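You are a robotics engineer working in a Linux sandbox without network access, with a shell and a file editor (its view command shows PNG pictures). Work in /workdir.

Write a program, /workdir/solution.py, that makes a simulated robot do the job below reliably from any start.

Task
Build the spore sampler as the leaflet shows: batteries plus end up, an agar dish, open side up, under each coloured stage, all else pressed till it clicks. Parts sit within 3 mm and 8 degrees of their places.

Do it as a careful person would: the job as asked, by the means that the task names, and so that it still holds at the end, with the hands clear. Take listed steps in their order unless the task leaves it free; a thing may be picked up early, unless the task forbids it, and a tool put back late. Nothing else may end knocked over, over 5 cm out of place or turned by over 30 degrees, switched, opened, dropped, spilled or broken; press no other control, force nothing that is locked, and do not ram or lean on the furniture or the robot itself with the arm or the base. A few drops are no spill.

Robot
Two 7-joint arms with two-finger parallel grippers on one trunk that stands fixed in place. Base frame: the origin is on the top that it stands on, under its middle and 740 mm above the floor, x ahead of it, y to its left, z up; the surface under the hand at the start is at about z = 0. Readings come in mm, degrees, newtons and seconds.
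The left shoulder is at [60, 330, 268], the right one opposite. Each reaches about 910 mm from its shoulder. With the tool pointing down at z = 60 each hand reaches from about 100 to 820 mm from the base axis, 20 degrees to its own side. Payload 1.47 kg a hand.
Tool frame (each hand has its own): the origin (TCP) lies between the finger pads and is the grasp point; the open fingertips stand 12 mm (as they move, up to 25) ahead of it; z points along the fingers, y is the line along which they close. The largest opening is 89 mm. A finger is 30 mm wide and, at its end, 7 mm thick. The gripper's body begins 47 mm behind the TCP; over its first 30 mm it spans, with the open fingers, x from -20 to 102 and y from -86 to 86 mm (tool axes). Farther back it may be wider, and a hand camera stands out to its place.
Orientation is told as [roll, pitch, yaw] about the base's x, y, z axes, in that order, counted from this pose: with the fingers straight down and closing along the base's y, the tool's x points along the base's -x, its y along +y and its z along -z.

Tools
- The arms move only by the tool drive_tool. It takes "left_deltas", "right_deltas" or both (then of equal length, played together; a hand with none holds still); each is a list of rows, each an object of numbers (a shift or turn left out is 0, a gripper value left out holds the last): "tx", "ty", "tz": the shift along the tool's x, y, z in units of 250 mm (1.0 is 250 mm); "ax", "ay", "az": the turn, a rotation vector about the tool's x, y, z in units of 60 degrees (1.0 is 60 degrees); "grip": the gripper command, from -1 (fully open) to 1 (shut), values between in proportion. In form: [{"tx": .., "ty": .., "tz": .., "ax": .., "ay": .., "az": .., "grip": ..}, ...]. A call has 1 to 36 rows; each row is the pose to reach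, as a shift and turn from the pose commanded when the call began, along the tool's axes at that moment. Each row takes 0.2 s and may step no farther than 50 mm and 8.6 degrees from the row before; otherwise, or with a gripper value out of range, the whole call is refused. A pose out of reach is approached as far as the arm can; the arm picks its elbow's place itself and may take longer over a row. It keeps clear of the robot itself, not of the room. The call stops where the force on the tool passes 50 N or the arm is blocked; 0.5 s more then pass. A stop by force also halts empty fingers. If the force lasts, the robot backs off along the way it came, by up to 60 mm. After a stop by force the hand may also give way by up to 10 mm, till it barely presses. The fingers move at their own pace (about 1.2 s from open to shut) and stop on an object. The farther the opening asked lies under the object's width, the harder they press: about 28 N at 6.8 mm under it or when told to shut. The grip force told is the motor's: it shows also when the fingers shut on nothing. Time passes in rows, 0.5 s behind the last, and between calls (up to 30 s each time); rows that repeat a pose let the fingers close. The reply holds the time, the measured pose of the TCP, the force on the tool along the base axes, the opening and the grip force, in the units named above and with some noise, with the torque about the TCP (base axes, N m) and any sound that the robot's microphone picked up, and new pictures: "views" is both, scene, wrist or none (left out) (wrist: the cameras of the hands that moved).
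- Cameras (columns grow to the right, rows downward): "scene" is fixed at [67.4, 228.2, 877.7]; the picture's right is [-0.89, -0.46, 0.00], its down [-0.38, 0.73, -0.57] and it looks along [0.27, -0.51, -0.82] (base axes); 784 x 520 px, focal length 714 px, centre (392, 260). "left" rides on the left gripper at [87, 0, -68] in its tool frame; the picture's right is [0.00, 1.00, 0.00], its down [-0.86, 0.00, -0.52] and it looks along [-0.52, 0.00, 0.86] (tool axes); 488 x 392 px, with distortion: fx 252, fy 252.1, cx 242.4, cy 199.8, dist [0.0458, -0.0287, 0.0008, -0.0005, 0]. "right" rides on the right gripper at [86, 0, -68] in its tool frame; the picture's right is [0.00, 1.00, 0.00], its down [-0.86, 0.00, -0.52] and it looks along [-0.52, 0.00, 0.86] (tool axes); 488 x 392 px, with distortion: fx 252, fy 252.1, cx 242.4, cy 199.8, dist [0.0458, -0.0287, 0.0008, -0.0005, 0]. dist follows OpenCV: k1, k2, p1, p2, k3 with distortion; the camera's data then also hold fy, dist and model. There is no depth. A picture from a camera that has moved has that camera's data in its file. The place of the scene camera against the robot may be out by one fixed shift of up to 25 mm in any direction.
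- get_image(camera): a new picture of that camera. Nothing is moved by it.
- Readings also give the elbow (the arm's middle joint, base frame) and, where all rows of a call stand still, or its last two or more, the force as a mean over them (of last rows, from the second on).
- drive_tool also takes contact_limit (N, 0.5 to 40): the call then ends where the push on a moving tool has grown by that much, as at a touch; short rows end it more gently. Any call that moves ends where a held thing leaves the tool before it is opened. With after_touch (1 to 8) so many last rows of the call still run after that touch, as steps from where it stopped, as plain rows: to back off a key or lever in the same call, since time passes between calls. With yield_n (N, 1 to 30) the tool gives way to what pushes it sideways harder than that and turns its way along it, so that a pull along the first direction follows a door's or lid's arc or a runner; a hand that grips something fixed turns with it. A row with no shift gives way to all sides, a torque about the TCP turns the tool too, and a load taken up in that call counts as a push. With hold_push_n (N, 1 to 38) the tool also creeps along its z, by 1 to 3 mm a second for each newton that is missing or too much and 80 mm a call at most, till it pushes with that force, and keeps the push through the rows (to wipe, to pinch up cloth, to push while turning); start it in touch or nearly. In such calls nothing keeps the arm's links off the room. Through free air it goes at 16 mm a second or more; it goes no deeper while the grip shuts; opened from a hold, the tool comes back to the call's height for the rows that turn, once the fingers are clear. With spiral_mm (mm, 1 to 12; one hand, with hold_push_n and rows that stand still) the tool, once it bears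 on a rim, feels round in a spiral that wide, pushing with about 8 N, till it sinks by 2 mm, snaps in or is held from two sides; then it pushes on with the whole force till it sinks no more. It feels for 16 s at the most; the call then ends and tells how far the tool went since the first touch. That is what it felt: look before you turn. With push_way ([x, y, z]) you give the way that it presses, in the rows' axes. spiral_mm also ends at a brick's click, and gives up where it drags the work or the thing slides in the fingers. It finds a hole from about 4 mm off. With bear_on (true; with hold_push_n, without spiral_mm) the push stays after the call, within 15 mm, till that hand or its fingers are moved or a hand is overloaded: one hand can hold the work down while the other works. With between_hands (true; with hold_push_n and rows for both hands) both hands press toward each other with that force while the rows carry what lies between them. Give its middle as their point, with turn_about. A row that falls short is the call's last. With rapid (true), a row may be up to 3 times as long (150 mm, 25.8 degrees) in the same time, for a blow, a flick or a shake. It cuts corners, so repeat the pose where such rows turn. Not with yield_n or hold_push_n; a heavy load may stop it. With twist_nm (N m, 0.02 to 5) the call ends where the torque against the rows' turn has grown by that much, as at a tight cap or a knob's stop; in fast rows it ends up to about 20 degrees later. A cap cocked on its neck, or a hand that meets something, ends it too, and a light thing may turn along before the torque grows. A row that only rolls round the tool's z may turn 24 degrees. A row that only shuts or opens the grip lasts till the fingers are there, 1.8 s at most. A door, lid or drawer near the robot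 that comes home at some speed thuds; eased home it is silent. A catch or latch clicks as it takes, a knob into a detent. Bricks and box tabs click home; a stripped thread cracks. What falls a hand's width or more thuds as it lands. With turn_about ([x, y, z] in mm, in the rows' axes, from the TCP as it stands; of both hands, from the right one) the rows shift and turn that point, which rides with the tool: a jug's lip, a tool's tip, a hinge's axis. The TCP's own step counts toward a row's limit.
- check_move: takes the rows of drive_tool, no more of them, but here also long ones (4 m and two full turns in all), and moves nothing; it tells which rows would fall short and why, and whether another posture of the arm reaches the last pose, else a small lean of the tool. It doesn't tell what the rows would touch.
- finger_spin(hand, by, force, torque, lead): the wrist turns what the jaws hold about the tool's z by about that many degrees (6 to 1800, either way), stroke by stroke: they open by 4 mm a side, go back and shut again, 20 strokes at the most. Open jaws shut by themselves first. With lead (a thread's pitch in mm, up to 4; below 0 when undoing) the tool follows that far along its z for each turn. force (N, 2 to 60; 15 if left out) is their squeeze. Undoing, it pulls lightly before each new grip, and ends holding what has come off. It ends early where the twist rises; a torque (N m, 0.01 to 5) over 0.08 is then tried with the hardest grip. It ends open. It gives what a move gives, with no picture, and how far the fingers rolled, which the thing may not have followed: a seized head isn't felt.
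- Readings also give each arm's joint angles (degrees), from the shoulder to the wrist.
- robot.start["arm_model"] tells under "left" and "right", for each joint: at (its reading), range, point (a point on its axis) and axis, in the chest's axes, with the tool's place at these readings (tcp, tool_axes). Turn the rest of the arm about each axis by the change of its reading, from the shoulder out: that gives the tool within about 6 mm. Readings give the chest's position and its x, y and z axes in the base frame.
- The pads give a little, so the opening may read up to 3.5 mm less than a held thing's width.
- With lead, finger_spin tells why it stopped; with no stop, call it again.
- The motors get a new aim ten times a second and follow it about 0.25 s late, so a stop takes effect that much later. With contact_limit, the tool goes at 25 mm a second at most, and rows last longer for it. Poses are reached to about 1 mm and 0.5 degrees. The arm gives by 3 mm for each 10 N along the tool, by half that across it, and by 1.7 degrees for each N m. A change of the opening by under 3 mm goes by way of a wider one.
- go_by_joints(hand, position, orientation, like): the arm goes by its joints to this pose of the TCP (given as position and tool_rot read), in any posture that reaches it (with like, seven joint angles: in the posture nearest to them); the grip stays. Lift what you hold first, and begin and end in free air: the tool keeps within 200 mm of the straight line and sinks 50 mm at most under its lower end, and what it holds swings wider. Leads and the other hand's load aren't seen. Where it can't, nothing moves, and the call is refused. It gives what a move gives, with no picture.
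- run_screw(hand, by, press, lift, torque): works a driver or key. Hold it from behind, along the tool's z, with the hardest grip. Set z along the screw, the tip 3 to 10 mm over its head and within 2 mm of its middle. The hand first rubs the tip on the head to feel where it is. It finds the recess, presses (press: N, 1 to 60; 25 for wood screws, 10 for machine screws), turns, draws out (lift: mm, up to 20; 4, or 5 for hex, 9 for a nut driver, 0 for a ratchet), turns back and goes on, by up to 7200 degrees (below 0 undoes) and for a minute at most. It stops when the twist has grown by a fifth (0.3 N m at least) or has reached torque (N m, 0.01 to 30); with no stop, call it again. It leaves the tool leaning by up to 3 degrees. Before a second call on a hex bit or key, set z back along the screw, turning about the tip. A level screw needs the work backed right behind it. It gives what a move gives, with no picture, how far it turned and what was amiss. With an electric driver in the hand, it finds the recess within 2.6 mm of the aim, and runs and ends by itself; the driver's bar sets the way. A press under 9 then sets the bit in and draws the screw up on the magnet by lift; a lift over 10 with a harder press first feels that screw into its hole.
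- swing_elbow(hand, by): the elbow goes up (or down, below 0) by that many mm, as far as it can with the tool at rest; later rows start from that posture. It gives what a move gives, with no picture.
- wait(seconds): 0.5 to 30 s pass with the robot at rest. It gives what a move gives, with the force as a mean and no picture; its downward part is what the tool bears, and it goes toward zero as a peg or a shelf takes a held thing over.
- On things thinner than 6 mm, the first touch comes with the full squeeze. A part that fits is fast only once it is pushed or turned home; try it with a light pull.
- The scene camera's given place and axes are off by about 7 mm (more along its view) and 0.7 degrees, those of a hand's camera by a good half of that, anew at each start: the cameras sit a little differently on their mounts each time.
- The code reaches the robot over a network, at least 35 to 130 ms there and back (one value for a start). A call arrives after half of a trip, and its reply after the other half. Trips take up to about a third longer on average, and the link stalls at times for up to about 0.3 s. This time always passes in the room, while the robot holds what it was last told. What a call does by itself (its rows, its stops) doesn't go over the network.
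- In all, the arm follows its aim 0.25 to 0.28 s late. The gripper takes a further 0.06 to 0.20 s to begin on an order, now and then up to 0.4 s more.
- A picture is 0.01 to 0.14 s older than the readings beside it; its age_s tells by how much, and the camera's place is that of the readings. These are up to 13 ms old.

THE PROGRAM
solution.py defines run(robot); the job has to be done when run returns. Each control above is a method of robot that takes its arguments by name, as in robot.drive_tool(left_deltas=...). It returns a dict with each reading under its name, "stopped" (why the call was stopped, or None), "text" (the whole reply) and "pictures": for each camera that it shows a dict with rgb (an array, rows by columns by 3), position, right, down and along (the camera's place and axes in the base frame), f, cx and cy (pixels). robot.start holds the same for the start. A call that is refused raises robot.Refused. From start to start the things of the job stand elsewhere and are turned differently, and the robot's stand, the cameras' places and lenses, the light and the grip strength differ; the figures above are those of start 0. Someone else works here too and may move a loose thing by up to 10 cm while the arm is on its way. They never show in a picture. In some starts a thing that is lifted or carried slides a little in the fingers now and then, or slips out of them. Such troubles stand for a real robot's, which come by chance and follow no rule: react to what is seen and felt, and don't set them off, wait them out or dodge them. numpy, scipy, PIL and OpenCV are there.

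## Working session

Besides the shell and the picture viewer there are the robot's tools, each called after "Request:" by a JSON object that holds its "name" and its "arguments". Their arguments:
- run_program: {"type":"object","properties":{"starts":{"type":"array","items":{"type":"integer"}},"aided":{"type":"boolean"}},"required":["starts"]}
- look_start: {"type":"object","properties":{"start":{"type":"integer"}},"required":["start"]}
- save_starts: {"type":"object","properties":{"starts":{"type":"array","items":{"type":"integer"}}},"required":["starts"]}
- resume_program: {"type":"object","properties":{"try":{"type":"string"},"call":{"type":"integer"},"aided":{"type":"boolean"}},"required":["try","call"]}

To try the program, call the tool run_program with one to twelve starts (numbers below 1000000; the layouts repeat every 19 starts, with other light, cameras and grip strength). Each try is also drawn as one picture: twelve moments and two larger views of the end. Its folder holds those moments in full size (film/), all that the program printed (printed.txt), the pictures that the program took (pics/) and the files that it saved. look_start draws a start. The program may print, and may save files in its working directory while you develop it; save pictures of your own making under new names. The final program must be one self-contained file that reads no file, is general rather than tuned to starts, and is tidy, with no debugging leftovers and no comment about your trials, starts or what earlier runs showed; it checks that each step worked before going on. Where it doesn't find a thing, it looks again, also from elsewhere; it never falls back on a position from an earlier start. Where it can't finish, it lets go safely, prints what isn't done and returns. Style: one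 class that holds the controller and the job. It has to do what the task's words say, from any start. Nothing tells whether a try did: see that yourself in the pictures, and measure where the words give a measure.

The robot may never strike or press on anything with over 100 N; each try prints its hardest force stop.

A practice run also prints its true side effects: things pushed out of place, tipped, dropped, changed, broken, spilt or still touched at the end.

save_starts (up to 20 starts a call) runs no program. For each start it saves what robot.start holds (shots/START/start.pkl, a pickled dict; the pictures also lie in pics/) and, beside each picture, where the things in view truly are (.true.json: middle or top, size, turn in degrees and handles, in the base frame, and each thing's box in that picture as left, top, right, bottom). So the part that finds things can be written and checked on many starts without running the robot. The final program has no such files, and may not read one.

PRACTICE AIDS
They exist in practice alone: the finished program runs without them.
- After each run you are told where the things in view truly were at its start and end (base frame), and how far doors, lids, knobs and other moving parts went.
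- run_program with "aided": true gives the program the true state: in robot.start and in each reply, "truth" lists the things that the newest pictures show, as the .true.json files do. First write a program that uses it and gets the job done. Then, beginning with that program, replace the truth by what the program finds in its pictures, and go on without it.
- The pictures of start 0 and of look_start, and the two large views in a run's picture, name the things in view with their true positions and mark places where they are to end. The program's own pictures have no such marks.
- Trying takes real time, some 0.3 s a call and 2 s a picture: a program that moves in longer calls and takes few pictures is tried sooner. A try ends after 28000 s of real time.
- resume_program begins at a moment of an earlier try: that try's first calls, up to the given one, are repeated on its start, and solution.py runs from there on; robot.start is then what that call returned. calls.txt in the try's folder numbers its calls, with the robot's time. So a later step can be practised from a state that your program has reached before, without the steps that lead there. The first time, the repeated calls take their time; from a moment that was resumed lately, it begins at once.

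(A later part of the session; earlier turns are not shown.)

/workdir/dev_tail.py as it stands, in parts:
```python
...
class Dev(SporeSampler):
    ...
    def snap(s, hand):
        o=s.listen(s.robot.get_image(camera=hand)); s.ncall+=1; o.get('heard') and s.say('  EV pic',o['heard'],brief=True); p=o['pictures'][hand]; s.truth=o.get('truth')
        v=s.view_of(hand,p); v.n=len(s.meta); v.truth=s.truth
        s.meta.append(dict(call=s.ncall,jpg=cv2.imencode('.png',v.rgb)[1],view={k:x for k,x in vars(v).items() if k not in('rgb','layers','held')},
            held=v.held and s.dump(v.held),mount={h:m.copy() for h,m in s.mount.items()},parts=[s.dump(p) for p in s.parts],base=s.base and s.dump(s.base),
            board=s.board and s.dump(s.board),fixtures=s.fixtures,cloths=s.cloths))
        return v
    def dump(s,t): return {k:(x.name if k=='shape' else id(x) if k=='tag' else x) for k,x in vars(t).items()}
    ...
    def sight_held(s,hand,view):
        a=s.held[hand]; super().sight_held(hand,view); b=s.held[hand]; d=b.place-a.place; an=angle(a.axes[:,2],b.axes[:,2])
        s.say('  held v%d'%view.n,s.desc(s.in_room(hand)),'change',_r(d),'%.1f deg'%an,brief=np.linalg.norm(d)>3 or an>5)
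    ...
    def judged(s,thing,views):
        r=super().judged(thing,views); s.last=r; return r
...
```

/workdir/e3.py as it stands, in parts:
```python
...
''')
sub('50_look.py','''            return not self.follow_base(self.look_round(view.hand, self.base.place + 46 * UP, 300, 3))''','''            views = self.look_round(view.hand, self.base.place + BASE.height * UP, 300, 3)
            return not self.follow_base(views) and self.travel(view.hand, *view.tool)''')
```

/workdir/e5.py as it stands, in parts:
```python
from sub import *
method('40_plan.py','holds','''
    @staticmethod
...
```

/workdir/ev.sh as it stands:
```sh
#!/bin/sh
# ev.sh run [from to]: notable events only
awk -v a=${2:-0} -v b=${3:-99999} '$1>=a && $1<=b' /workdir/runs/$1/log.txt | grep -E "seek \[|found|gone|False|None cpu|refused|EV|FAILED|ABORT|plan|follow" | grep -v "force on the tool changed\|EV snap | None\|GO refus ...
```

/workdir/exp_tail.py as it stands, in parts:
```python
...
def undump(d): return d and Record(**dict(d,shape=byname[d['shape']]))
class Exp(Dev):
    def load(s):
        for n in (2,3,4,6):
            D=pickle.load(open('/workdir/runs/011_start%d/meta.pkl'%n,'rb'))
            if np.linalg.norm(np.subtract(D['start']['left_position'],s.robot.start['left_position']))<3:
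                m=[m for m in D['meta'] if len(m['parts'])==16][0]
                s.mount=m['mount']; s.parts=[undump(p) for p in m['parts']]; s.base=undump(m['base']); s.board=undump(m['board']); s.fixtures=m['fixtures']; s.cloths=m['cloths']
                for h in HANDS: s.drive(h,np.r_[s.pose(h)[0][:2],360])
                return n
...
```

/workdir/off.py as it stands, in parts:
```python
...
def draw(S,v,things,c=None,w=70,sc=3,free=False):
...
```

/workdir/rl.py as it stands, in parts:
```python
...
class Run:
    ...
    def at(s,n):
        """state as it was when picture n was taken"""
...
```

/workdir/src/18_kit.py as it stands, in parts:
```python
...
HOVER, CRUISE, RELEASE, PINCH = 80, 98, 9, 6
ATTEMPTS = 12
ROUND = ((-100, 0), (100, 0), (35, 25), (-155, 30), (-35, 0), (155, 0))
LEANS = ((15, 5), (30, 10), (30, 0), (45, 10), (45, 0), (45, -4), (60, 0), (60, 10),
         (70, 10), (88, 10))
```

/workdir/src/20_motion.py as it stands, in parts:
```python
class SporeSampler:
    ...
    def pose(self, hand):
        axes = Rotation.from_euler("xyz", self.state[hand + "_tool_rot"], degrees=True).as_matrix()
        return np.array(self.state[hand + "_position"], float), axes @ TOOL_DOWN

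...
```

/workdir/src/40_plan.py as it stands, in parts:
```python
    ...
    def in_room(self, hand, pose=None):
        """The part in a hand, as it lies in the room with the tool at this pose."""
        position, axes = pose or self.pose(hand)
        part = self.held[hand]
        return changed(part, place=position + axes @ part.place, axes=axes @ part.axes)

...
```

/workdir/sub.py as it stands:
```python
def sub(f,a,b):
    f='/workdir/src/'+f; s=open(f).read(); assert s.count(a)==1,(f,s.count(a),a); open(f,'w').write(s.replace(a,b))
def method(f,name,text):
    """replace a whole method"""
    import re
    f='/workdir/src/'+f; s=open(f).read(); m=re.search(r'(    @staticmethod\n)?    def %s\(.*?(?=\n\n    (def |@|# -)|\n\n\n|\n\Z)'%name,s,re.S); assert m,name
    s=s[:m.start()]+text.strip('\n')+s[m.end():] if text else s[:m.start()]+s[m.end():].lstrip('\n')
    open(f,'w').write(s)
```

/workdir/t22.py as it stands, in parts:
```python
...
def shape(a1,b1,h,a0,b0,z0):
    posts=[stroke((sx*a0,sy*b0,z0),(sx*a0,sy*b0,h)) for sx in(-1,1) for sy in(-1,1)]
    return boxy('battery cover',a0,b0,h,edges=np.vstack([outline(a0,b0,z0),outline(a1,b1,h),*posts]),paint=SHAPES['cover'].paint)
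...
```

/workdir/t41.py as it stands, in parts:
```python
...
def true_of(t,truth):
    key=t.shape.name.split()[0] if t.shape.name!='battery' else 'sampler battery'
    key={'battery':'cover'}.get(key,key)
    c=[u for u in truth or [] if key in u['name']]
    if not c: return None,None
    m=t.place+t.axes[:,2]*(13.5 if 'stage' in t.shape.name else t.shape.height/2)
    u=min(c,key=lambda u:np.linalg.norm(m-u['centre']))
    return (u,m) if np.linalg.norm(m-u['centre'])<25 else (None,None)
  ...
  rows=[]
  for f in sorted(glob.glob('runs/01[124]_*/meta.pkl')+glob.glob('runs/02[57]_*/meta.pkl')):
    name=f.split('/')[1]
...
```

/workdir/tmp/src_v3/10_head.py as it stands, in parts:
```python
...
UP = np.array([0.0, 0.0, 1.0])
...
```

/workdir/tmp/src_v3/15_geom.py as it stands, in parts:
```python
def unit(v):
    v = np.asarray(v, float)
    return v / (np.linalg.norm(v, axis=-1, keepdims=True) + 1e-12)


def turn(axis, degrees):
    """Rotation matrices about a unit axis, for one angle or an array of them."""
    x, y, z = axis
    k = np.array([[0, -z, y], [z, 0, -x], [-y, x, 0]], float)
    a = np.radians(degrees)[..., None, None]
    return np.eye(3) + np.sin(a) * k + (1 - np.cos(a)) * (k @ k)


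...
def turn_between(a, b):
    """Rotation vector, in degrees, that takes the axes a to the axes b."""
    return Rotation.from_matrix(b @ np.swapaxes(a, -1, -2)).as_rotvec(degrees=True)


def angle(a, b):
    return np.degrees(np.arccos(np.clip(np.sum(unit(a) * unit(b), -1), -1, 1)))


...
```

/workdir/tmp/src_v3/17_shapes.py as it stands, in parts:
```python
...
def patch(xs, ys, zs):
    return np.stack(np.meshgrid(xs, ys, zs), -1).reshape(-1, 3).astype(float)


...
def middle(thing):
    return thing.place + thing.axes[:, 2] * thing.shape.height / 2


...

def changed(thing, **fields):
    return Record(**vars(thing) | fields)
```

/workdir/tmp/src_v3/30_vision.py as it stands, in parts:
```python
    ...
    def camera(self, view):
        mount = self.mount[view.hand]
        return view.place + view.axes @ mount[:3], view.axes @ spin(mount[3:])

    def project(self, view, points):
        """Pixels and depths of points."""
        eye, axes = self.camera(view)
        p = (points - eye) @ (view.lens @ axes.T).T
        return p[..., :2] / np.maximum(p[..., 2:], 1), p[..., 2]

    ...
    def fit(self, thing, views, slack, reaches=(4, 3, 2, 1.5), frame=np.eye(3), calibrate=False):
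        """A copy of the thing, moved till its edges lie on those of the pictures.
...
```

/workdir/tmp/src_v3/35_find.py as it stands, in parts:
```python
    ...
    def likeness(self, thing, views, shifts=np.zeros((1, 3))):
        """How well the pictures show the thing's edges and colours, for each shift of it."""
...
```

```bash
cd /workdir && cat > t42.py <<'EOF'
from t41 import *
data=[]
for f in sorted(glob.glob('runs/014_*/meta.pkl')+glob.glob('runs/02[57]_*/meta.pkl')):
    name=f.split('/')[1]; R=Run(name); tag=None
    for n,m in enumerate(R.meta):
        if not m['held']: tag=None; continue
        h=undump(m['held']); p,A=m['view']['tool']
        u,mid=true_of(h,m['view']['truth'])
        if u is None: continue
        first=tag!=h.tag
        if first: nom=changed(h,place=(h.place-p)@A,axes=A.T@h.axes); tag=h.tag; k=0
        else: k+=1
        if k>1: continue
        S,v=R.at(n); S.held[v.hand]=nom; part=S.in_room(v.hand)
        a=S.fit(part,[v],[1.5,0.5,0.03,0.3,0.3,0.5],(4,3,2,1.5),A)
        b=S.fit(a,[v],[3,0.7,3,1.5,6,1.5],(3,2,1.5),A)
        loc=lambda t:((t.place+t.axes[:,2]*(13.5 if 'stage' in t.shape.name else t.shape.height/2)-p)@A)
        rot=lambda t:(turn_between(part.axes,t.axes)@A)
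        data.append(dict(run=name,n=n,k=k,kind=h.shape.name,true=(np.array(u['centre'])-p)@A,nom=loc(part),a=loc(a),b=loc(b),ra=rot(a),rb=rot(b),ma=a.match,mb=b.match,tilt=u['tilt'],lean=angle(A[:,2],-UP)))
pickle.dump(data,open('tmp/held2.pkl','wb'))
EOF
time python3 t42.py; cat > t43.py <<'EOF'
import pickle,numpy as np
np.set_printoptions(precision=2,suppress=True,linewidth=170)
D=pickle.load(open('tmp/held2.pkl','rb'))
def st(x): x=np.array(x); return '%s sd %s'%(np.median(x,0),np.sqrt(np.mean(np.clip(x-np.median(x,0),-2.5,2.5)**2,0)))
for kind in ['stage','dish','cap','cone','battery cover','meter']:
    d=[x for x in D if kind in x['kind']]
    print(kind,len(d))
    print('  nom',st([x['nom']-x['true'] for x in d]));print('  A  ',st([x['a']-x['true'] for x in d]));print('  B  ',st([x['b']-x['true'] for x in d]),'rotB',st([x['rb'][1] for x in d]))
    pr=[(x,y) for x,y in zip(d,d[1:]) if x['k']==0 and y['k']==1 and y['n']==x['n']+1]
    print('  rep A',st([y['a']-x['a'] for x,y in pr]));print('  rep B',st([y['b']-x['b'] for x,y in pr]),'rot',st([y['rb'][1]-x['rb'][1] for x,y in pr]))
EOF
python3 t43.py
```

```text
stage 174
  nom [0.35 0.1  0.1 ] sd [0.65 0.35 0.48]
  A   [0.4 0.1 0.1] sd [0.76 0.48 0.48]
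  B   [-0.3   0.19  0.85] sd [0.53 0.55 0.59] rotB -0.3235048587030037 sd 0.4335641568343488
  rep A [ 0.11  0.01 -0.  ] sd [0.47 0.24 0.  ]
  rep B [ 0.32 -0.   -0.18] sd [0.39 0.28 0.38] rot 0.13951709175089516 sd 0.3382627161923926
dish 106
  nom [-0.06 -0.01  0.1 ] sd [0.86 0.35 0.6 ]
  A   [-0.27  0.21  0.1 ] sd [0.83 0.46 0.6 ]
  B   [-0.36  0.23  0.34] sd [0.63 0.51 0.63] rotB -0.49293060943175593 sd 0.4514634008063665
  rep A [ 0.01  0.08 -0.  ] sd [0.48 0.26 0.  ]
  rep B [ 0.31  0.05 -0.24] sd [0.39 0.29 0.38] rot 0.2824266022228398 sd 0.4001284091302058
cap 21
  nom [ 0.09 -0.18  0.45] sd [0.75 0.34 0.42]
  A   [-0.17 -0.23  0.45] sd [0.84 0.45 0.42]
  B   [-1.46 -0.35  1.89] sd [0.63 0.5  0.6 ] rotB -1.270894714355828 sd 0.8432079910736909
  rep A [0.4  0.05 0.  ] sd [0.59 0.26 0.  ]
  rep B [0.13 0.05 0.3 ] sd [0.26 0.39 0.49] rot 0.03441245473431567 sd 0.66819062234068
cone 24
  nom [-0.18  0.05  0.05] sd [0.82 0.32 0.47]
  A   [-0.07 -0.07  0.05] sd [0.68 0.46 0.47]
  B   [-0.23 -0.13  0.12] sd [0.49 0.5  0.44] rotB -0.11903800738754143 sd 0.5969215576164135
  rep A [-0.07  0.06 -0.  ] sd [0.4  0.33 0.  ]
  rep B [ 0.04  0.04 -0.04] sd [0.31 0.36 0.45] rot 0.28048087405418587 sd 0.261827121954568
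battery cover 4
  nom [-0.03 -0.05  0.49] sd [0.86 0.13 0.84]
  A   [0.07 0.16 0.5 ] sd [0.45 0.18 0.84]
  B   [-0.85  0.18  1.49] sd [0.5  0.45 0.68] rotB -0.49139487492080547 sd 0.0754420781990461
  rep A [-0.02  0.18 -0.  ] sd [0.24 0.13 0.  ]
  rep B [-0.16 -0.02 -0.1 ] sd [0.09 0.14 0.36] rot 0.05099901553904951 sd 0.10261896098719436
meter 8
  nom [ 0.13  0.06 -0.  ] sd [0.32 0.27 0.46]
  A   [-0.39 -0.35 -0.  ] sd [0.47 0.62 0.46]
  B   [-1.61 -0.32  1.6 ] sd [0.35 0.65 0.15] rotB 0.1562881160760586 sd 0.13742103417445295
  rep A [-0.3   0.19 -0.  ] sd [0.39 0.18 0.  ]
  rep B [ 0.04  0.21 -0.25] sd [0.23 0.24 0.39] rot 0.0282646480210235 sd 0.23051129619475902
real	0m18.528s
user	0m18.404s
sys	0m0.280s
```

```bash
cd /workdir && cat > t44.py <<'EOF'
from t41 import *
ims=[]
for name,n in [('027_start2',84),('027_start0',39),('027_start6',54),('025_start6',43)]:
    R=Run(name); S,v=R.at(n); h=v.hand; part=S.in_room(h); A=v.tool[1]
    a=S.judged(S.fit(part,[v],[1.5,0.5,0.03,0.3,0.3,0.5],(4,3,2,1.5),A),[v])
    S.sight_held(h,v); b=S.judged(S.in_room(h),[v])
    print(name,'A %.2f %.2f'%(a.match,a.likeness),(a.place-part.place)@A,'B %.2f %.2f'%(b.match,b.likeness),(b.place-part.place)@A)
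    c=S.project(v,middle(part))[0]
    ims+= [draw(S,v,[],c,w=75,sc=3),draw(S,v,[a],c,w=75,sc=3),draw(S,v,[b],c,w=75,sc=3)]
im=np.vstack([np.hstack(ims[i:i+3]) for i in range(0,len(ims),3)])
cv2.imwrite('tmp/a.png',cv2.resize(im,None,fx=0.8,fy=0.8,interpolation=cv2.INTER_AREA)[...,::-1])
EOF
python3 t44.py
```

```text
027_start2 A 0.34 0.29 [-0.99  0.29  0.  ] B 0.65 0.35 [-0.57 -0.39 -4.05]
027_start0 A 0.52 0.28 [0.41 0.58 0.  ] B 0.68 0.30 [-2.88  0.9   3.58]
027_start6 A 0.52 0.21 [0.8  0.13 0.  ] B 0.60 0.21 [-1.84 -0.29  3.45]
025_start6 A 0.28 0.20 [ 0.38 -0.1   0.  ] B 0.67 0.56 [-0.08  0.31  7.34]
```

View /workdir/tmp/a.png

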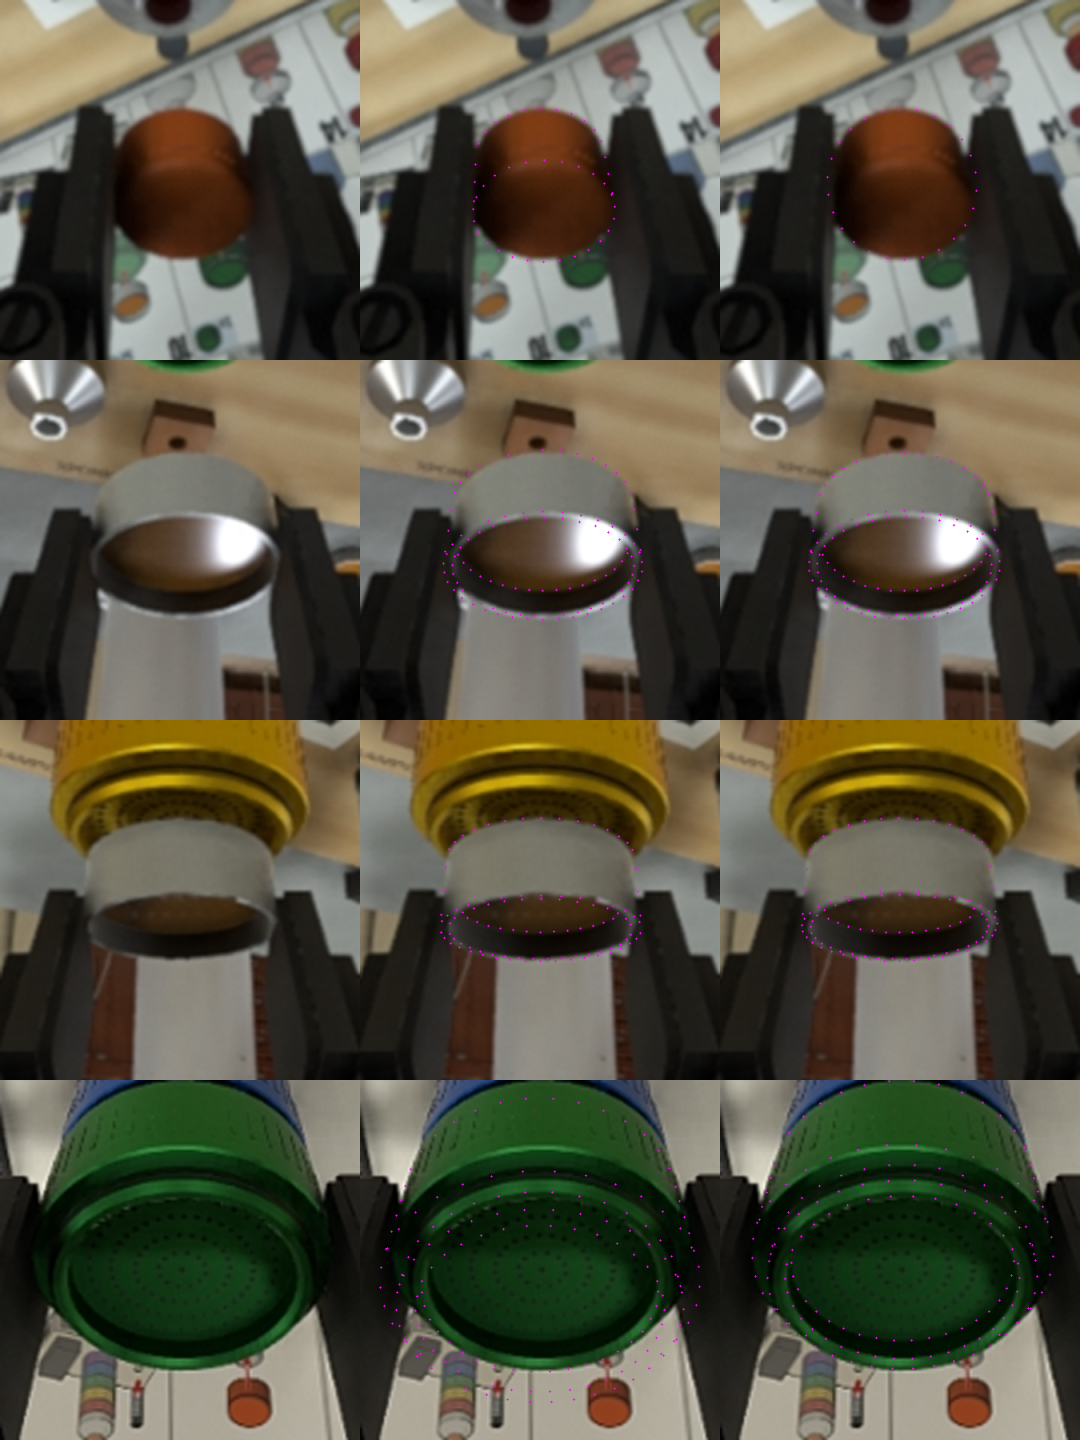

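```bash
cd /workdir && cp -r src tmp/src_v4 && cat > e1.py <<'EOF'
from sub import *
method('50_look.py','sight_held','''
    def sight_grip(self, hand):
        """Note how the part appears in the fingers before it is lifted.

        The part is set right across the line of sight only: along it, a picture tells less than is known.
        """
        view, part = self.snap(hand), self.in_room(hand)
        seen = self.fit(part, [view], GRIP_SLACK, (4, 3, 2, 1.5), view.tool[1])
        ray, off = unit(middle(part) - self.camera(view)[0]), middle(seen) - middle(part)
        self.held[hand].place += ((off - ray * (off @ ray)) @ view.tool[1]) * (1, 0, 1)
        self.held[hand].appears = in_axes(seen, *view.tool)

    def sight_held(self, hand, view):
        """Follow the part if it has slid or turned in the fingers since the last picture."""
        position, axes = view.tool
        part = self.held[hand]
        before = from_axes(part.appears, position, axes)
        shifts = patch(np.arange(-15, 15.1, 1.5), 0, np.arange(-9, 15.1, 1.5)) @ axes.T
        guesses = []
        for twist in turn(axes[:, 1], np.arange(-30, 31, 6)):
            guess = changed(before, place=middle(before) + twist @ (before.place - middle(before)),
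                            axes=twist @ before.axes)
            evidence = self.likeness(guess, [view], shifts)[1]
            guesses.append((evidence.max(), changed(guess, place=guess.place + shifts[evidence.argmax()])))
        guesses = [before] + [guess for _, guess in sorted(guesses, key=lambda pair: -pair[0])[:4]]
        fits = [self.judged(self.fit(guess, [view], GRIP_SLACK, (4, 3, 2, 1.5), axes), [view]) for guess in guesses]
        seen = max(fits, key=lambda fit: fit.evidence * fit.match * (1.5 if fit is fits[0] else 1))
        twist = axes.T @ seen.axes @ part.appears.axes.T
        shift = (middle(seen) - middle(before)) @ axes
        if np.linalg.norm(shift) > 1.7 or np.linalg.norm(turn_between(np.eye(3), twist)) > 2.5:
            self.held[hand] = changed(part, place=middle(part) + shift + twist @ (part.place - middle(part)),
                                      axes=twist @ part.axes, appears=in_axes(seen, position, axes))
        view.held = self.in_room(hand)
''')
sub('15_geom.py','''def changed(thing, **fields):
    return Record(**vars(thing) | fields)
''','''def changed(thing, **fields):
    return Record(**vars(thing) | fields)


def in_axes(thing, origin, axes):
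    return changed(thing, place=(thing.place - origin) @ axes, axes=axes.T @ thing.axes)


def from_axes(thing, origin, axes):
    return changed(thing, place=origin + axes @ thing.place, axes=axes @ thing.axes)
''') if 'def changed' in open('src/15_geom.py').read() else sub('17_shapes.py','''def changed(thing, **fields):
    return Record(**vars(thing) | fields)
''','''def changed(thing, **fields):
    return Record(**vars(thing) | fields)


def in_axes(thing, origin, axes):
    return changed(thing, place=(thing.place - origin) @ axes, axes=axes.T @ thing.axes)


def from_axes(thing, origin, axes):
    return changed(thing, place=origin + axes @ thing.place, axes=axes @ thing.axes)
''')
method('40_plan.py','in_room','''
    def in_room(self, hand):
        """The part in a hand, as it lies in the room."""
        return from_axes(self.held[hand], *self.pose(hand))
''')
sub('18_kit.py','ATTEMPTS = 12\n','ATTEMPTS = 12\nGRIP_SLACK = [3, 0.7, 3, 1.5, 6, 1.5]\n') if 'ATTEMPTS = 12' in open('src/18_kit.py').read() else sub('20_motion.py','ATTEMPTS = 12\n','ATTEMPTS = 12\nGRIP_SLACK = [3, 0.7, 3, 1.5, 6, 1.5]\n')
EOF
grep -n "in_room(hand, \|in_room(.*," src/*.py | head; python3 e1.py; cat > t45.py <<'EOF'
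from t41 import *
rng=np.random.default_rng(0)
out=[]
for f in sorted(glob.glob('runs/014_*/meta.pkl')+glob.glob('runs/02[57]_*/meta.pkl')):
    name=f.split('/')[1]; R=Run(name); tag=None
    for n,m in enumerate(R.meta):
        if not m['held']: tag=None; continue
        h=undump(m['held']); p,A=m['view']['tool']
        first=tag!=h.tag
        if first: nom=in_axes(h,p,A); tag=h.tag; k=0
        else: k+=1
        if k>1: continue
        S,v=R.at(n); hd=v.hand
        if k==0:
            S.held[hd]=changed(nom,place=nom.place.copy()); S.snap=lambda h:v; S.sight_grip(hd); ref=S.held[hd]
            u,mid=true_of(S.in_room(hd),v.truth)
            if u: out.append(('ref',name,n,h.shape.name,(mid-u['centre'])@A))
        else:
            S.held[hd]=ref; S.sight_held(hd,v); b=S.held[hd]
            u,mid=true_of(S.in_room(hd),v.truth)
            if b is not ref: print(name,n,h.shape.name,'changed',middle(b)-middle(ref),'%.1f'%angle(b.axes[:,2],ref.axes[:,2]),'err',u and (mid-u['centre'])@A)
            # synthetic slide
            d=np.array([rng.uniform(-3,3),0,rng.uniform(-9,5)]); T=turn((0,1,0),rng.choice([0,1])*rng.uniform(-14,14))
            mv=lambda t:changed(t,place=middle(ref)+d+T@(t.place-middle(ref)),axes=T@t.axes)
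            S.held[hd]=changed(mv(ref),appears=mv(ref.appears)); S.sight_held(hd,v); c=S.held[hd]
            out.append(('syn',name,n,h.shape.name,c.place-b.place,angle(c.axes[:,2],b.axes[:,2]),d,angle(T[:,2],UP)))
pickle.dump(out,open('tmp/held3.pkl','wb'))
for kind in ['stage','dish','cap','cone','meter']:
    e=np.array([o[4] for o in out if o[0]=='ref' and kind in o[3]]); print(kind,np.median(e,0),np.sqrt(np.mean(np.clip(e-np.median(e,0),-2.5,2.5)**2,0)))
syn=[o for o in out if o[0]=='syn']; print(len(syn))
for o in syn:
    if np.linalg.norm(o[4])>1.7 or o[5]>3: print(*o[1:5],'%.1f'%o[5],o[6],'%.0f'%o[7])
EOF
time python3 t45.py
```

```text
src/40_plan.py:3:    def in_room(self, hand, pose=None):
src/60_job.py:229:            for spot in self.free_spots(self.in_room(hand), lying) if self.held[hand] else ():
014_start41 88 yellow stage changed [-0.04  0.13  1.02] 6.8 err [0.49 0.37 0.96]
025_start6 43 green stage changed [0.55 0.33 6.77] 0.5 err [-0.36 -0.01 -0.55]
027_start6 54 agar dish changed [-0.39 -0.16  1.8 ] 1.5 err [ 0.91 -0.29 -0.84]
stage [0.43 0.12 0.08] [0.65 0.38 0.46]
dish [-0.25  0.01  0.09] [0.79 0.34 0.51]
cap [-0.1   0.04  0.48] [0.76 0.28 0.25]
cone [ 0.02 -0.05  0.06] [0.73 0.38 0.46]
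meter [ 0.31  0.14 -0.41] [0.38 0.29 0.24]
204
014_start38 48 battery cover [19.25  0.03 -1.16] 37.1 [ 1.38  0.   -1.39] 9
014_start38 77 agar dish [-0.93  0.36  2.07] 1.3 [-1.2   0.   -3.08] 13
014_start38 82 purple stage [-1.51  0.    0.37] 3.2 [-2.25  0.    0.39] 3
014_start38 91 blue stage [0.4  0.   0.09] 3.1 [1.11 0.   0.11] 3
014_start38 136 flow meter [ 2.51 -0.03  6.71] 1.2 [-0.57  0.   -6.22] 0
014_start39 47 agar dish [ 1.1   0.31 -1.42] 2.9 [-0.    0.   -3.05] 0
014_start41 61 blue stage [-5.34  0.55  3.11] 2.6 [-1.08  0.   -6.37] 5
014_start41 75 green stage [-0.82 -0.19  0.02] 4.1 [-2.57  0.   -2.  ] 7
014_start43 46 battery [-2.09 -0.18 -0.15] 1.1 [ 1.04  0.   -4.55] 0
014_start45 29 battery [ 0.77  0.01 -3.23] 2.5 [ 0.25  0.   -7.42] 14
014_start45 43 battery cover [-1.42 -0.05  1.6 ] 3.4 [1.22 0.   2.5 ] 0
014_start45 47 agar dish [0.92 0.25 1.84] 6.6 [-0.46  0.    4.72] 13
014_start45 88 red stage [-2.8   0.25  1.59] 2.0 [ 2.98  0.   -4.09] 3
014_start45 92 inlet cone [ 1.52  0.   -2.85] 0.0 [ 1.52  0.   -2.85] 0
014_start46 38 battery cover [-0.26  0.24  2.38] 0.4 [-1.02  0.    4.21] 0
014_start46 47 purple stage [ 2.11  0.   -1.21] 1.6 [ 1.74  0.   -1.2 ] 2
014_start47 72 purple stage [ 0.51  0.76 -1.49] 0.9 [ 0.12  0.   -3.03] 9
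014_start47 103 yellow stage [-0.43  0.62  1.97] 2.4 [-0.62  0.   -6.17] 0
014_start48 39 battery cover [2.75 0.   1.03] 0.0 [2.75 0.   1.03] 0
014_start48 48 purple stage [ 1.41  0.   -0.19] 4.0 [ 2.33  0.   -0.16] 4
025_start3 47 yellow stage [-3.55 -0.44  1.56] 2.5 [ 2.61  0.   -2.84] 8
025_start3 52 red stage [-2.01  0.24  0.88] 1.7 [ 0.01  0.   -6.43] 2
025_start3 66 dust cap [-1.16  0.47  1.03] 5.0 [ 1.57  0.   -0.4 ] 0
025_start4 39 green stage [-0.41  0.   -1.83] 0.0 [-0.41  0.   -1.83] 0
025_start4 59 dust cap [ 0.65  0.38 -0.04] 5.2 [-0.31  0.   -3.31] 5
027_start0 45 yellow stage [-1.47  0.14  1.29] 5.3 [-2.31  0.    0.37] 14
027_start2 67 red stage [ 2.26  0.   -0.58] 0.0 [ 2.26  0.   -0.58] 0
027_start3 73 agar dish [-1.26 -0.29  2.29] 1.0 [-0.48  0.    4.47] 0
027_start3 90 dust cap [ 1.63 -0.11 -0.93] 5.2 [ 1.77  0.   -4.35] 6
027_start6 45 agar dish [2.11 0.   0.1 ] 0.0 [2.11 0.   0.1 ] 0
027_start6 50 yellow stage [-3.66 -0.    5.83] 3.8 [-0.39  0.    4.76] 0
027_start6 71 dust cap [-0.31 -0.04  0.58] 4.3 [-0.2   0.    2.62] 1
real	2m16.483s
user	2m15.482s
sys	0m0.742s
```

```bash
cd /workdir && cat > e2.py <<'EOF'
from sub import *
method('50_look.py','sight_held','''
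    def sight_held(self, hand, view):
        """Follow the part if it has slid or turned in the fingers since the last picture."""
        position, axes = view.tool
        part = self.held[hand]
        before = from_axes(part.appears, position, axes)
        shifts = patch(np.arange(-12, 12.1, 1.2), 0, np.arange(-9, 15.1, 1.2)) @ axes.T
        guesses = []
        for twist in turn(axes[:, 1], np.arange(-25, 26, 5)):
            guess = moved(before, 0, twist)
            evidence = self.likeness(guess, [view], shifts)[1]
            guesses.append((evidence.max(), moved(guess, shifts[evidence.argmax()])))
        outcomes = []
        for guess in [before] + [guess for _, guess in sorted(guesses, key=lambda pair: -pair[0])[:5]]:
            seen = self.judged(self.fit(guess, [view], GRIP_SLACK, (4, 3, 2, 2, 1.5), axes), [view])
            shift, twist = (middle(seen) - middle(before)) @ axes, axes.T @ seen.axes @ part.appears.axes.T
            slid = np.linalg.norm(shift) > 1.7 or angle(seen.axes[:, 2], before.axes[:, 2]) > 2.5
            outcome = changed(moved(part, shift, twist), appears=in_axes(seen, position, axes)) if slid else part
            outcomes.append((seen.evidence * seen.match * (1 if slid else 1.25), outcome))
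        self.held[hand] = max(outcomes, key=lambda pair: pair[0])[1]
        view.held = self.in_room(hand)
''')
import glob
f=[x for x in glob.glob('src/*.py') if 'def in_axes' in open(x).read()][0][4:]
sub(f,'def in_axes(','''def moved(thing, shift, twist=np.eye(3)):
    """The thing, turned about its middle and shifted."""
    centre = middle(thing)
    return changed(thing, place=centre + shift + twist @ (thing.place - centre), axes=twist @ thing.axes)


def in_axes(''')
EOF
python3 e2.py; grep -n "moved" src/*.py | grep -v '"""' | cut -c1-140
```

```text
src/17_shapes.py:121:def moved(thing, shift, twist=np.eye(3)):
src/20_motion.py:55:        moved = [0, 1, 3, 4, 5, 6]
src/20_motion.py:61:            j = np.dstack([np.cross(joints, points[:, 7:] - points[:, :7]), 200 * joints])[:, moved]
src/20_motion.py:64:            q[:, moved] += step * np.minimum(1, 25 / np.abs(step).max(1, keepdims=True).clip(1e-9))
src/30_vision.py:142:        moved = np.r_[np.zeros(6), self.mount[views[0].hand] if calibrate else []]
src/30_vision.py:144:            rows, offsets, weights = [np.zeros((0, len(moved)))], [[]], [[]]
src/30_vision.py:161:            step, misses = np.zeros(len(moved)), 0.3 * offsets
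src/30_vision.py:165:                                       weighted @ offsets - stiffness * moved)
src/30_vision.py:167:            moved += step
src/30_vision.py:172:                self.mount[views[0].hand] = moved[6:].copy()
src/50_look.py:104:        moved = [other for other in self.parts if not other.seated and other.tag is not part.tag
src/50_look.py:108:            moved.append(part)
src/50_look.py:109:        if moved:
src/50_look.py:110:            for lost in moved:
src/50_look.py:112:            self.seek(middle(moved[-1]))
src/50_look.py:145:            guess = moved(before, 0, twist)
src/50_look.py:147:            guesses.append((evidence.max(), moved(guess, shifts[evidence.argmax()])))
src/50_look.py:153:            outcome = changed(moved(part, shift, twist), appears=in_axes(seen, position, axes)) if slid else part
src/50_look.py:181:        moved = np.linalg.norm(base.place - self.base.place) + angle(base.axes[:, 0], self.base.axes[:, 0])
src/50_look.py:184:        return base.likeness > 0.35 and moved > 4
```

```bash
cd /workdir && sed -i 's/^def moved(/def displaced(/' src/17_shapes.py && sed -i 's/moved(before, 0/displaced(before, 0/; s/moved(guess, shifts/displaced(guess, shifts/; s/changed(moved(part/changed(displaced(part/' src/50_look.py && time python3 t45.py | cut -c1-110
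```

```text
014_start41 88 yellow stage changed [0.04 0.21 1.09] 7.4 err [0.57 0.46 1.02]
014_start47 72 purple stage changed [ 0.46  0.72 -1.74] 0.9 err [ 0.7   0.87 -1.25]
025_start6 43 green stage changed [0.51 0.37 6.82] 0.3 err [-0.39  0.04 -0.51]
027_start6 54 agar dish changed [-0.73 -0.21  2.25] 1.7 err [ 0.57 -0.33 -0.4 ]
stage [0.43 0.12 0.08] [0.65 0.38 0.46]
dish [-0.25  0.01  0.09] [0.79 0.34 0.51]
cap [-0.1   0.04  0.48] [0.76 0.28 0.25]
cone [ 0.02 -0.05  0.06] [0.73 0.38 0.46]
meter [ 0.31  0.14 -0.41] [0.38 0.29 0.24]
204
014_start38 77 agar dish [-1.43  0.31  2.62] 1.1 [-1.2   0.   -3.08] 13
014_start38 82 purple stage [-1.51  0.    0.37] 3.2 [-2.25  0.    0.39] 3
014_start39 65 blue stage [-2.04 -0.17  1.03] 1.3 [-0.51  0.    1.28] 12
014_start40 81 yellow stage [-0.66 -0.34  0.25] 4.2 [ 2.19  0.   -8.17] 3
014_start40 85 agar dish [-0.42  0.   -2.16] 0.0 [-0.42  0.   -2.16] 0
014_start41 34 battery [-2.15  0.    0.38] 0.0 [-2.15  0.    0.38] 0
014_start41 61 blue stage [-4.79  0.62  2.8 ] 2.4 [-1.08  0.   -6.37] 5
014_start43 46 battery [ 2.35 -0.23  1.89] 4.1 [ 1.04  0.   -4.55] 0
014_start45 43 battery cover [-1.41 -0.05  1.6 ] 3.4 [1.22 0.   2.5 ] 0
014_start45 92 inlet cone [ 1.52  0.   -2.85] 0.0 [ 1.52  0.   -2.85] 0
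014_start45 96 dust cap [-2.24  0.    1.17] 0.0 [-2.24  0.    1.17] 0
014_start46 38 battery cover [-0.86  0.15  1.94] 3.0 [-1.02  0.    4.21] 0
014_start46 47 purple stage [ 2.11  0.   -1.21] 1.6 [ 1.74  0.   -1.2 ] 2
014_start47 45 battery cover [-0.9   0.06  0.81] 4.4 [ 2.85  0.   -7.5 ] 1
014_start48 39 battery cover [2.75 0.   1.03] 0.0 [2.75 0.   1.03] 0
014_start48 48 purple stage [ 1.41  0.   -0.19] 4.0 [ 2.33  0.   -0.16] 4
014_start48 75 yellow stage [-1.63  0.    0.73] 0.0 [-1.63  0.    0.73] 0
025_start4 39 green stage [-0.41  0.   -1.83] 0.0 [-0.41  0.   -1.83] 0
025_start7 45 green stage [-2.06  0.1   1.15] 1.5 [-1.66  0.   -5.05] 0
027_start2 67 red stage [ 2.26  0.   -0.58] 0.0 [ 2.26  0.   -0.58] 0
027_start6 45 agar dish [2.11 0.   0.1 ] 0.0 [2.11 0.   0.1 ] 0
027_start6 50 yellow stage [-3.    0.79  2.76] 6.7 [-0.39  0.    4.76] 0
027_start6 71 dust cap [-0.11  0.    2.62] 0.7 [-0.2   0.    2.62] 1
real	2m50.620s
user	2m50.175s
sys	0m0.706s
```

```bash
cd /workdir && for r in 027_start0 027_start3 027_start6; do echo "== $r"; awk '/install cap/{f=1} f' runs/$r/log.txt | grep -E "press|pushed|home|X " | sed 's/, / /g; s/  */ /g' | cut -c1-230 | head -16; done; echo; grep -h "press" runs/027_start3/log.txt | head -7 | sed 's/, / /g; s/  */ /g' | cut -c1-200; cat x2.py | head -40; cat runs/028_start4/log.txt | grep -v "^[0-9]* [0-9]*s    " | tail -22 | cut -c1-260
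```

```text
== 027_start0
384 562s press 6 3.7,0.1/0,1.4 3.0,0.0/1,0.7 2.9,0.2/3,0.5 2.8,0.4/3,0.3 2.7,0.8/6,0.9 2.6,0.6/8,1.2 un 1
385 563s home dust cap True un 0
386 565s X built net 7 pops 3
394 578s X side un 1
407 597s press 12 28.2,0.0/3,1.5 28.2,0.0/6,1.8 28.2,0.0/9,3.2 28.2,0.1/12,2.9 28.1,0.1/15,4.8 un 1
409 602s pushed purple stage right lean 60 un 1
422 618s press 12 29.6,0.0/3,2.1 29.6,0.0/6,3.3 29.6,0.0/9,2.5 29.6,0.0/12,4.2 29.6,0.1/14,5.6*snap un 1
424 623s pushed blue stage right lean 45 un 1
432 636s press 12 27.7,0.4/3,3.0*snap un 0
434 640s pushed purple stage right lean 60 un 0
434 640s X mended net 7
444 657s X side [-1.4 -0.4 2.2]pop [-2.7 -0.2 3.6]None [-2.5 0.7 5.2]None [-2.7 0.6 8.3]None un 1
451 670s press 12 27.5,0.6/2,1.9*snap un 0
453 674s pushed purple stage right lean 60 un 0
453 674s X mended net 7
== 027_start3
397 664s press 6 4.1,0.1/-1,0.8 3.1,0.2/0,0.4 2.1,0.2/2,0.4 2.0,0.2/2,0.1 1.8,0.4/4,0.5 1.7,0.6/5,1.8*pop 1.7,0.7/6,1.2 un 2
409 674s press 12 4.0,0.1/0,0.9 3.1,0.1/1,1.4 2.2,0.3/1,0.4 2.1,0.3/2,0.6 2.0,0.3/4,1.1 1.9,0.6/7,1.9 1.8,0.3/8,1.9*pop 1.5,1.1/10,2.9 1.4,0.8/12,2.6*pop un 3
410 675s home dust cap True un 2
422 695s press 12 30.7,0.0/-0,0.6 30.7,0.0/5,2.8 30.7,0.0/7,2.9 30.7,0.1/11,4.0 30.6,0.1/13,4.6 un 1
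424 699s pushed purple stage left lean 45 un 1
436 716s press 12 30.8,0.0/3,1.8 30.8,0.0/6,2.3 30.8,0.0/7,3.1 30.8,0.0/9,3.9 30.7,0.1/12,5.4 30.7,0.1/15,6.9 un 1
438 720s pushed purple stage left lean 45 un 1
450 737s press 12 30.5,0.1/2,1.6 30.4,0.1/5,1.3 30.4,0.1/8,2.4 30.3,0.1/11,3.7 30.3,0.2/12,4.8 30.2,0.2/14,5.9 un 2
452 742s pushed blue stage left lean 45 un 2
456 753s pushed green stage left lean 45 un 2
469 770s press 12 30.0,0.0/1,0.9 29.9,0.1/5,2.3 29.9,0.1/7,2.0 29.9,0.2/10,3.1 29.6,0.8/11,4.0*pop 29.6,0.9/13,4.4 un 3
471 774s pushed yellow stage left lean 30 un 2
485 792s press 12 30.6,0.0/3,2.1 30.6,0.0/5,2.5 30.6,0.0/7,2.4 30.6,0.1/10,3.9 30.6,0.1/13,4.5 30.6,0.1/14,6.3 un 1
487 797s pushed purple stage left lean 45 un 1
500 815s press 12 30.6,0.0/1,0.7 30.6,0.1/3,0.7 30.5,0.1/8,4.3 30.5,0.1/10,3.3 30.5,0.1/12,4.9 30.1,0.2/15,5.5 un 1
502 820s pushed purple stage left lean 45 un 1
== 027_start6
377 584s press 6 3.9,0.2/1,1.0 2.4,0.1/0,1.3 2.0,0.2/0,0.8 1.7,0.4/4,1.3 1.6,0.7/5,1.4 1.6,0.7/5,1.7 1.3,0.5/8,1.9*pop+pop un 3
378 585s home dust cap True un 1
387 601s press 12 un 0
389 606s pushed purple stage left lean 45 un 0
389 606s X built net 7 pops 6
396 619s X side [-1.9 -0.5 0.2]pop un 1
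406 635s press 12 30.1,0.0/3,1.4 30.2,0.2/5,2.0*snap un 0
408 640s pushed purple stage left lean 45 un 0
408 640s X mended net 7
420 658s X side [-1.5 1.3 2.6]pop [-2.8 1.1 4.4]None [-3.1 0.7 5.7]None [-3.5 0.7 6.9]None un 1
428 672s press 12 30.0,0.0/2,1.4 30.1,0.3/5,2.2*snap un 0
430 678s pushed purple stage left lean 45 un 0
430 678s X mended net 7

94 188s press 6 5.1,0.4/-0,0.3 3.8,0.4/-0,0.5 2.6,0.3/-0,0.7 1.6,0.2/-0,0.4 1.1,0.3/3,1.1 0.2,0.4/3,0.7*snap un 0
140 279s press 6 4.2,0.2/0,1.2 3.0,0.4/-1,0.7 2.2,0.4/-0,0.2 1.7,0.2/1,0.7 1.3,0.2/1,0.5 0.4,0.2/3,1.3*snap un 0
171 318s press 6 3.8,0.2/0,1.2 2.9,0.1/0,0.7 1.7,0.1/-1,0.9 1.5,0.3/1,0.5 0.5,0.4/2,0.1*snap un 0
266 491s press 6 3.3,0.1/0,0.6 2.2,0.1/0,1.2 1.7,0.1/1,1.1 1.5,0.1/2,0.3 0.2,0.2/3,0.2*snap un 0
322 567s press 6 4.5,0.1/0,0.7 3.4,0.2/0,0.6 2.2,0.1/0,1.3 1.5,0.0/2,0.8 0.3,0.3/4,1.4*snap un 0
366 628s press 6 3.8,0.2/-1,1.0 2.7,0.2/-1,0.4 2.2,0.2/2,0.2 2.0,0.1/2,0.1 1.1,0.3/3,0.4*snap un 0
397 664s press 6 4.1,0.1/-1,0.8 3.1,0.2/0,0.4 2.1,0.2/2,0.4 2.0,0.2/2,0.1 1.8,0.4/4,0.5 1.7,0.6/5,1.8*pop 1.7,0.7/6,1.2 un 2

class Exp(Dev):
    def build(s):
        P=np.array((393.,25,55))
        s.drive('left',s.pose('left')[0]+100*UP); s.drive('right',s.pose('right')[0]+100*UP)
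        for h,cases in ('left',((180,0,0,6),(180,0,0,0),(90,0,0,0),(180,5,0,0),(180,5,5,0),(90,5,5,0),(180,-5,-5,0))),('right',((-135,0,0,0),(-135,5,5,0))):
          s.use(h)
          for yaw,pitch,roll,w in cases:
            A=tool_axes(yaw,pitch)@turn((1,0,0),roll); c=np.array([-15*np.sign(round(A[2,0],3)),-7*np.sign(round(A[2,1],3)),fingertip(w)])
            home=P-A@c; s.set_opening(h,w); s.travel(h,home+110*UP,A); s.drive(h,home+5*UP,A,pace=10,contact_limit=3)
            p,a=s.pose(h); s.take(s.robot.wait(seconds=2)); F0=s.force(h); T0=np.array(s.state[h+'_torque']); o=[]; w0=s.opening(h); last=p
            for i in range(1,14):
                s.step(h,p-1.08*i*UP,a)
                if s.force(h)[2]-F0[2]<1.5: last=s.pose(h)[0]; continue
                s.take(s.robot.wait(seconds=2)); F=s.force(h)-F0; T=np.array(s.state[h+'_torque'])-T0
                o.append('F%.1f,%.1f,%.0f'%tuple(F))
                if F[2]>10: break
            tipz=-(a@c)[2]; r=np.array([-T[1]*1000-tipz*F[0],T[0]*1000-tipz*F[1],0])/F[2]; r[2]=-tipz
            print(h[0],yaw,pitch,roll,'w',w0,s.opening(h),*o,'d',*_r(s.pose(h)[0]-last)[:2],'z %.1f'%(s.pose(h)[0]-home)[2],'cop',*_r(r@a)[:2])
            s.rise(h,home[2]+110)
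def run(robot):
    Exp(robot).build()cat: runs/028_start4/log.txt: No such file or directory
```

```bash
cd /workdir && awk '$1>=405 && $1<=505' runs/027_start3/log.txt | grep -v " press " | sed 's/, / /g; s/  */ /g' | cut -c1-170; cat runs/028_start4/printed.txt | head -12 | cut -c1-200; sed -n 1,200p runs/027_start3/calls.txt | sed -n 1,3p; awk '$1>=452 && $1<=457' runs/027_start3/calls.txt | cut -c1-250
```

```text
407 673s EV pop | None w 3.4
409 674s EV pop | None w 3.4
410 675s EV snap | None w 5.2
410 675s home dust cap True un 2
416 689s EV snap | None w 54.6
424 699s pushed purple stage left lean 45 un 1
438 720s pushed purple stage left lean 45 un 1
443 731s EV pop | None w 55.6
452 742s pushed blue stage left lean 45 un 2
455 750s EV None | stopped in row 17 (left hand): the force on the tool changed by as much as was asked; the commanded pose now l w 68.3
456 753s pushed green stage left lean 45 un 2
468 770s EV pop | None w 56.0
470 772s EV snap | None w 68.3
471 774s pushed yellow stage left lean 30 un 2
478 786s EV snap | None w 56.0
487 797s pushed purple stage left lean 45 un 1
502 820s pushed purple stage left lean 45 un 1
l 180 0 0 w 5.9 5.3 F-1.2,0.3,4 F-2.9,1.4,8 F-3.5,2.2,10 F-3.7,3.2,11 d 0.2 -0.3 z 0.0 cop 2.9 -0.1
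l 180 0 0 w 0.0 0.0 F0.3,1.6,-0 F-0.5,0.1,3 F-2.6,2.0,8 F-2.9,2.8,11 d 0.0 -0.2 z -0.1 cop 4.8 -1.1
l 90 0 0 w 0.0 0.0 F0.1,-0.1,3 F-1.2,2.0,7 F-2.6,3.4,9 F-3.7,4.0,11 d 0.2 -0.1 z 0.0 cop 7.8 0.9
l 180 5 0 w 0.0 0.0 F0.5,0.1,2 F-1.7,0.6,6 F-2.8,2.1,8 F-3.0,2.5,9 F-5.5,4.3,11 d 0.0 -0.2 z 3.2 cop 9.8 4.6
l 180 5 5 w 0.0 0.0 F1.1,-1.6,2 F0.6,0.4,5 F-0.8,1.9,7 F-1.7,2.0,10 F-4.3,2.8,11 d 0.2 -0.5 z 2.7 cop 7.5 8.6
l 90 5 5 w 0.0 0.0 F-1.4,0.5,5 F-1.8,2.0,6 F-2.1,3.2,9 F-3.0,3.7,11 d 0.2 -0.1 z 2.8 cop 9.3 4.4
l 180 -5 -5 w 0.0 0.0 F-1.8,0.8,6 F-2.6,1.0,7 F-3.5,2.2,11 d 0.1 -0.2 z 2.6 cop -0.2 -6.1
r -135 0 0 w 0.3 0.3 F-0.7,-1.9,3 F-0.9,-0.3,5 F-2.5,-2.3,8 F-1.5,-1.0,8 F-3.2,-2.5,10 d 0.0 0.3 z -0.1 cop 6.8 3.9
r -135 5 5 w 0.3 0.3 F-0.1,-0.4,2 F0.7,0.4,3 F-1.2,-1.2,6 F-2.5,-2.0,8 F-3.0,-2.5,10 F-3.4,-4.2,12 d 0.3 0.1 z 2.8 cop 14.4 1.1
1 1.0 s drive_tool
2 2.1 s drive_tool
3 4.6 s go_by_joints
452 741.5 s drive_tool
453 744.0 s drive_tool
454 745.9 s go_by_joints
455 750.2 s drive_tool
456 752.6 s drive_tool
457 755.1 s drive_tool
```

```bash
cd /workdir; for r in 43 44 49; do echo "== $r"; ./ev.sh 014_start$r | grep -v "^[0-9]* [0-9]*s plan .*True" | head -24; done
```

```text
== 43
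83 174s seek [570 -301 12] {'battery': 1}
93 192s found [31 34] battery [546 -298 13] tilt 92 like 0.54 match 0.76 ERR[0 -1 -0] tilt90
93 192s plan battery [546 -298 13] tilt 92 None
93 192s plan battery [546 -298 13] tilt 92 None
93 192s plan battery [546 -298 13] tilt 92 right cost 17 lean 88 w 26 open 38 seat False
93 192s plan battery [477 -300 21] tilt 90 None
93 192s plan battery [477 -300 21] tilt 90 right cost 21 lean 60 w 26 open 38 seat False
120 255s seek [502 -300 21] {'battery': 1}
129 268s found [39 42] battery [477 -301 21] tilt 90 like 0.57 match 0.86 ERR[-0 -0 -0] tilt90
129 268s plan battery [477 -301 21] tilt 90 None
129 268s plan battery [477 -301 21] tilt 90 right cost 20 lean 45 w 26 open 38 seat False
180 363s seek [155 -32 15] {'cover': 1}
188 374s found [52 55] cover [319 -107 47] tilt 11 like 0.48 match 0.59
188 374s seek [320 -105 58] {'cover': 1}
196 386s found [56 59] cover [157 -32 4] tilt 6 like 0.78 match 0.94
196 386s seek [156 -32 15] {'cover': 1}
204 400s found [60 63] cover [318 -107 48] tilt 11 like 0.49 match 0.59
204 400s seek [319 -105 58] {'cover': 1}
212 412s found [64 67] cover [156 -32 4] tilt 6 like 0.77 match 0.93
212 412s seek [155 -32 14] {'cover': 1}
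220 426s found [68 71] cover [157 -32 5] tilt 7 like 0.67 match 0.84
225 439s seek [155 -32 16] {'cover': 1}
234 451s found [74 77] cover [318 -107 49] tilt 10 like 0.47 match 0.61
234 451s seek [319 -106 59] {'cover': 1}
== 44
71 149s EV None | LEFT TOOL w 0.0
72 151s seek [302 -135 88] {'battery': 1}
80 164s found [28 31] battery [302 -139 9] tilt 0 like 0.39 match 0.75 ERR[0 0 -0] tilt0
137 264s seek [179 -447 15] {'cover': 1}
147 280s found [42 45] cover [181 -446 5] tilt 9 like 0.72 match 0.85
150 297s travel False left [683 255 341] -> [180 -436 117]
152 304s travel False left [569 -164 285] -> [180 -436 117]
158 318s gone [46] flow meter [303 -297 9] tilt 0 like 0.33 match 0.66 ERR[-0 0 -0] tilt0
158 318s seek [303 -297 46] {'meter': 1}
167 330s found [47 50] flow meter [304 -297 9] tilt 0 like 0.46 match 0.77 ERR[0 0 -0] tilt0
171 340s gone [51] flow meter [304 -297 9] tilt 0 like 0.46 match 0.77 ERR[0 0 -0] tilt0
171 340s seek [304 -297 46] {'meter': 1}
180 353s found [52 55] flow meter [304 -297 9] tilt 0 like 0.45 match 0.89 ERR[0 0 -0] tilt0
184 362s gone [56] flow meter [304 -297 9] tilt 0 like 0.45 match 0.89 ERR[0 0 -0] tilt0
184 362s seek [304 -297 46] {'meter': 1}
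193 375s found [57 60] flow meter [304 -297 9] tilt 0 like 0.43 match 0.89 ERR[0 0 -0] tilt0
197 384s gone [61] flow meter [304 -297 9] tilt 0 like 0.43 match 0.89 ERR[0 0 -0] tilt0
197 384s seek [304 -297 46] {'meter': 1}
206 397s found [62 65] flow meter [304 -297 9] tilt 0 like 0.46 match 0.89 ERR[0 0 -0] tilt0
210 406s gone [66] flow meter [304 -297 9] tilt 0 like 0.46 match 0.89 ERR[0 0 -0] tilt0
210 406s seek [304 -297 46] {'meter': 1}
219 418s found [67 70] flow meter [304 -297 9] tilt 0 like 0.45 match 0.87 ERR[0 0 -0] tilt0
223 427s gone [71] flow meter [304 -297 9] tilt 0 like 0.45 match 0.87 ERR[0 0 -0] tilt0
223 427s seek [304 -297 46] {'meter': 1}
== 49
118 217s seek [265 -435 15] {'cover': 1}
126 227s found [36 39] cover [265 -433 4] tilt 6 like 0.72 match 0.88
131 237s seek [265 -434 15] {'cover': 1}
140 249s found [42 45] cover [191 -470 0] tilt 0 like 0.71 match 0.87
152 271s EV thud | LEFT TOOL w 0.1
152 271s travel False right [395 -218 173] -> [394 -146 166]
153 272s seek [393 -218 141] {'cover': 1}
161 284s found [48 51] cover [254 -424 6] tilt 13 like 0.47 match 0.65
161 284s seek [253 -426 16] {'cover': 1}
169 296s found [52 55] cover [255 -452 0] tilt 0 like 0.71 match 0.87
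198 335s lower cover False from [0 -0 11] to [0 -0 5] F [-0 -0 0] un 1
372 537s seek [543 181 17] {'green': 1}
380 550s found [85 88] green stage [541 181 5] tilt 12 like 0.71 match 0.85 ERR[-0 -0 -0] tilt13
481 669s seek [172 -281 13] {'dish': 1}
489 679s found [102 105] agar dish [174 -282 5] tilt 14 like 0.75 match 0.87 ERR[0 -1 0] tilt16
493 694s travel False left [606 274 266] -> [167 -281 118]
495 697s travel False left [606 274 266] -> [167 -281 118]
497 700s travel False left [606 274 266] -> [166 -280 118]
499 704s travel False left [606 274 266] -> [168 -283 120]
501 709s travel False left [606 274 266] -> [168 -283 120]
504 715s travel False left [606 274 340] -> [165 -278 119]
506 719s travel False left [606 274 340] -> [165 -278 119]
506 719s plan agar dish [174 -282 5] tilt 14 None
506 719s plan agar dish [174 -282 5] tilt 14 left cost 17 lean 45 w 39 open 51 seat False
```

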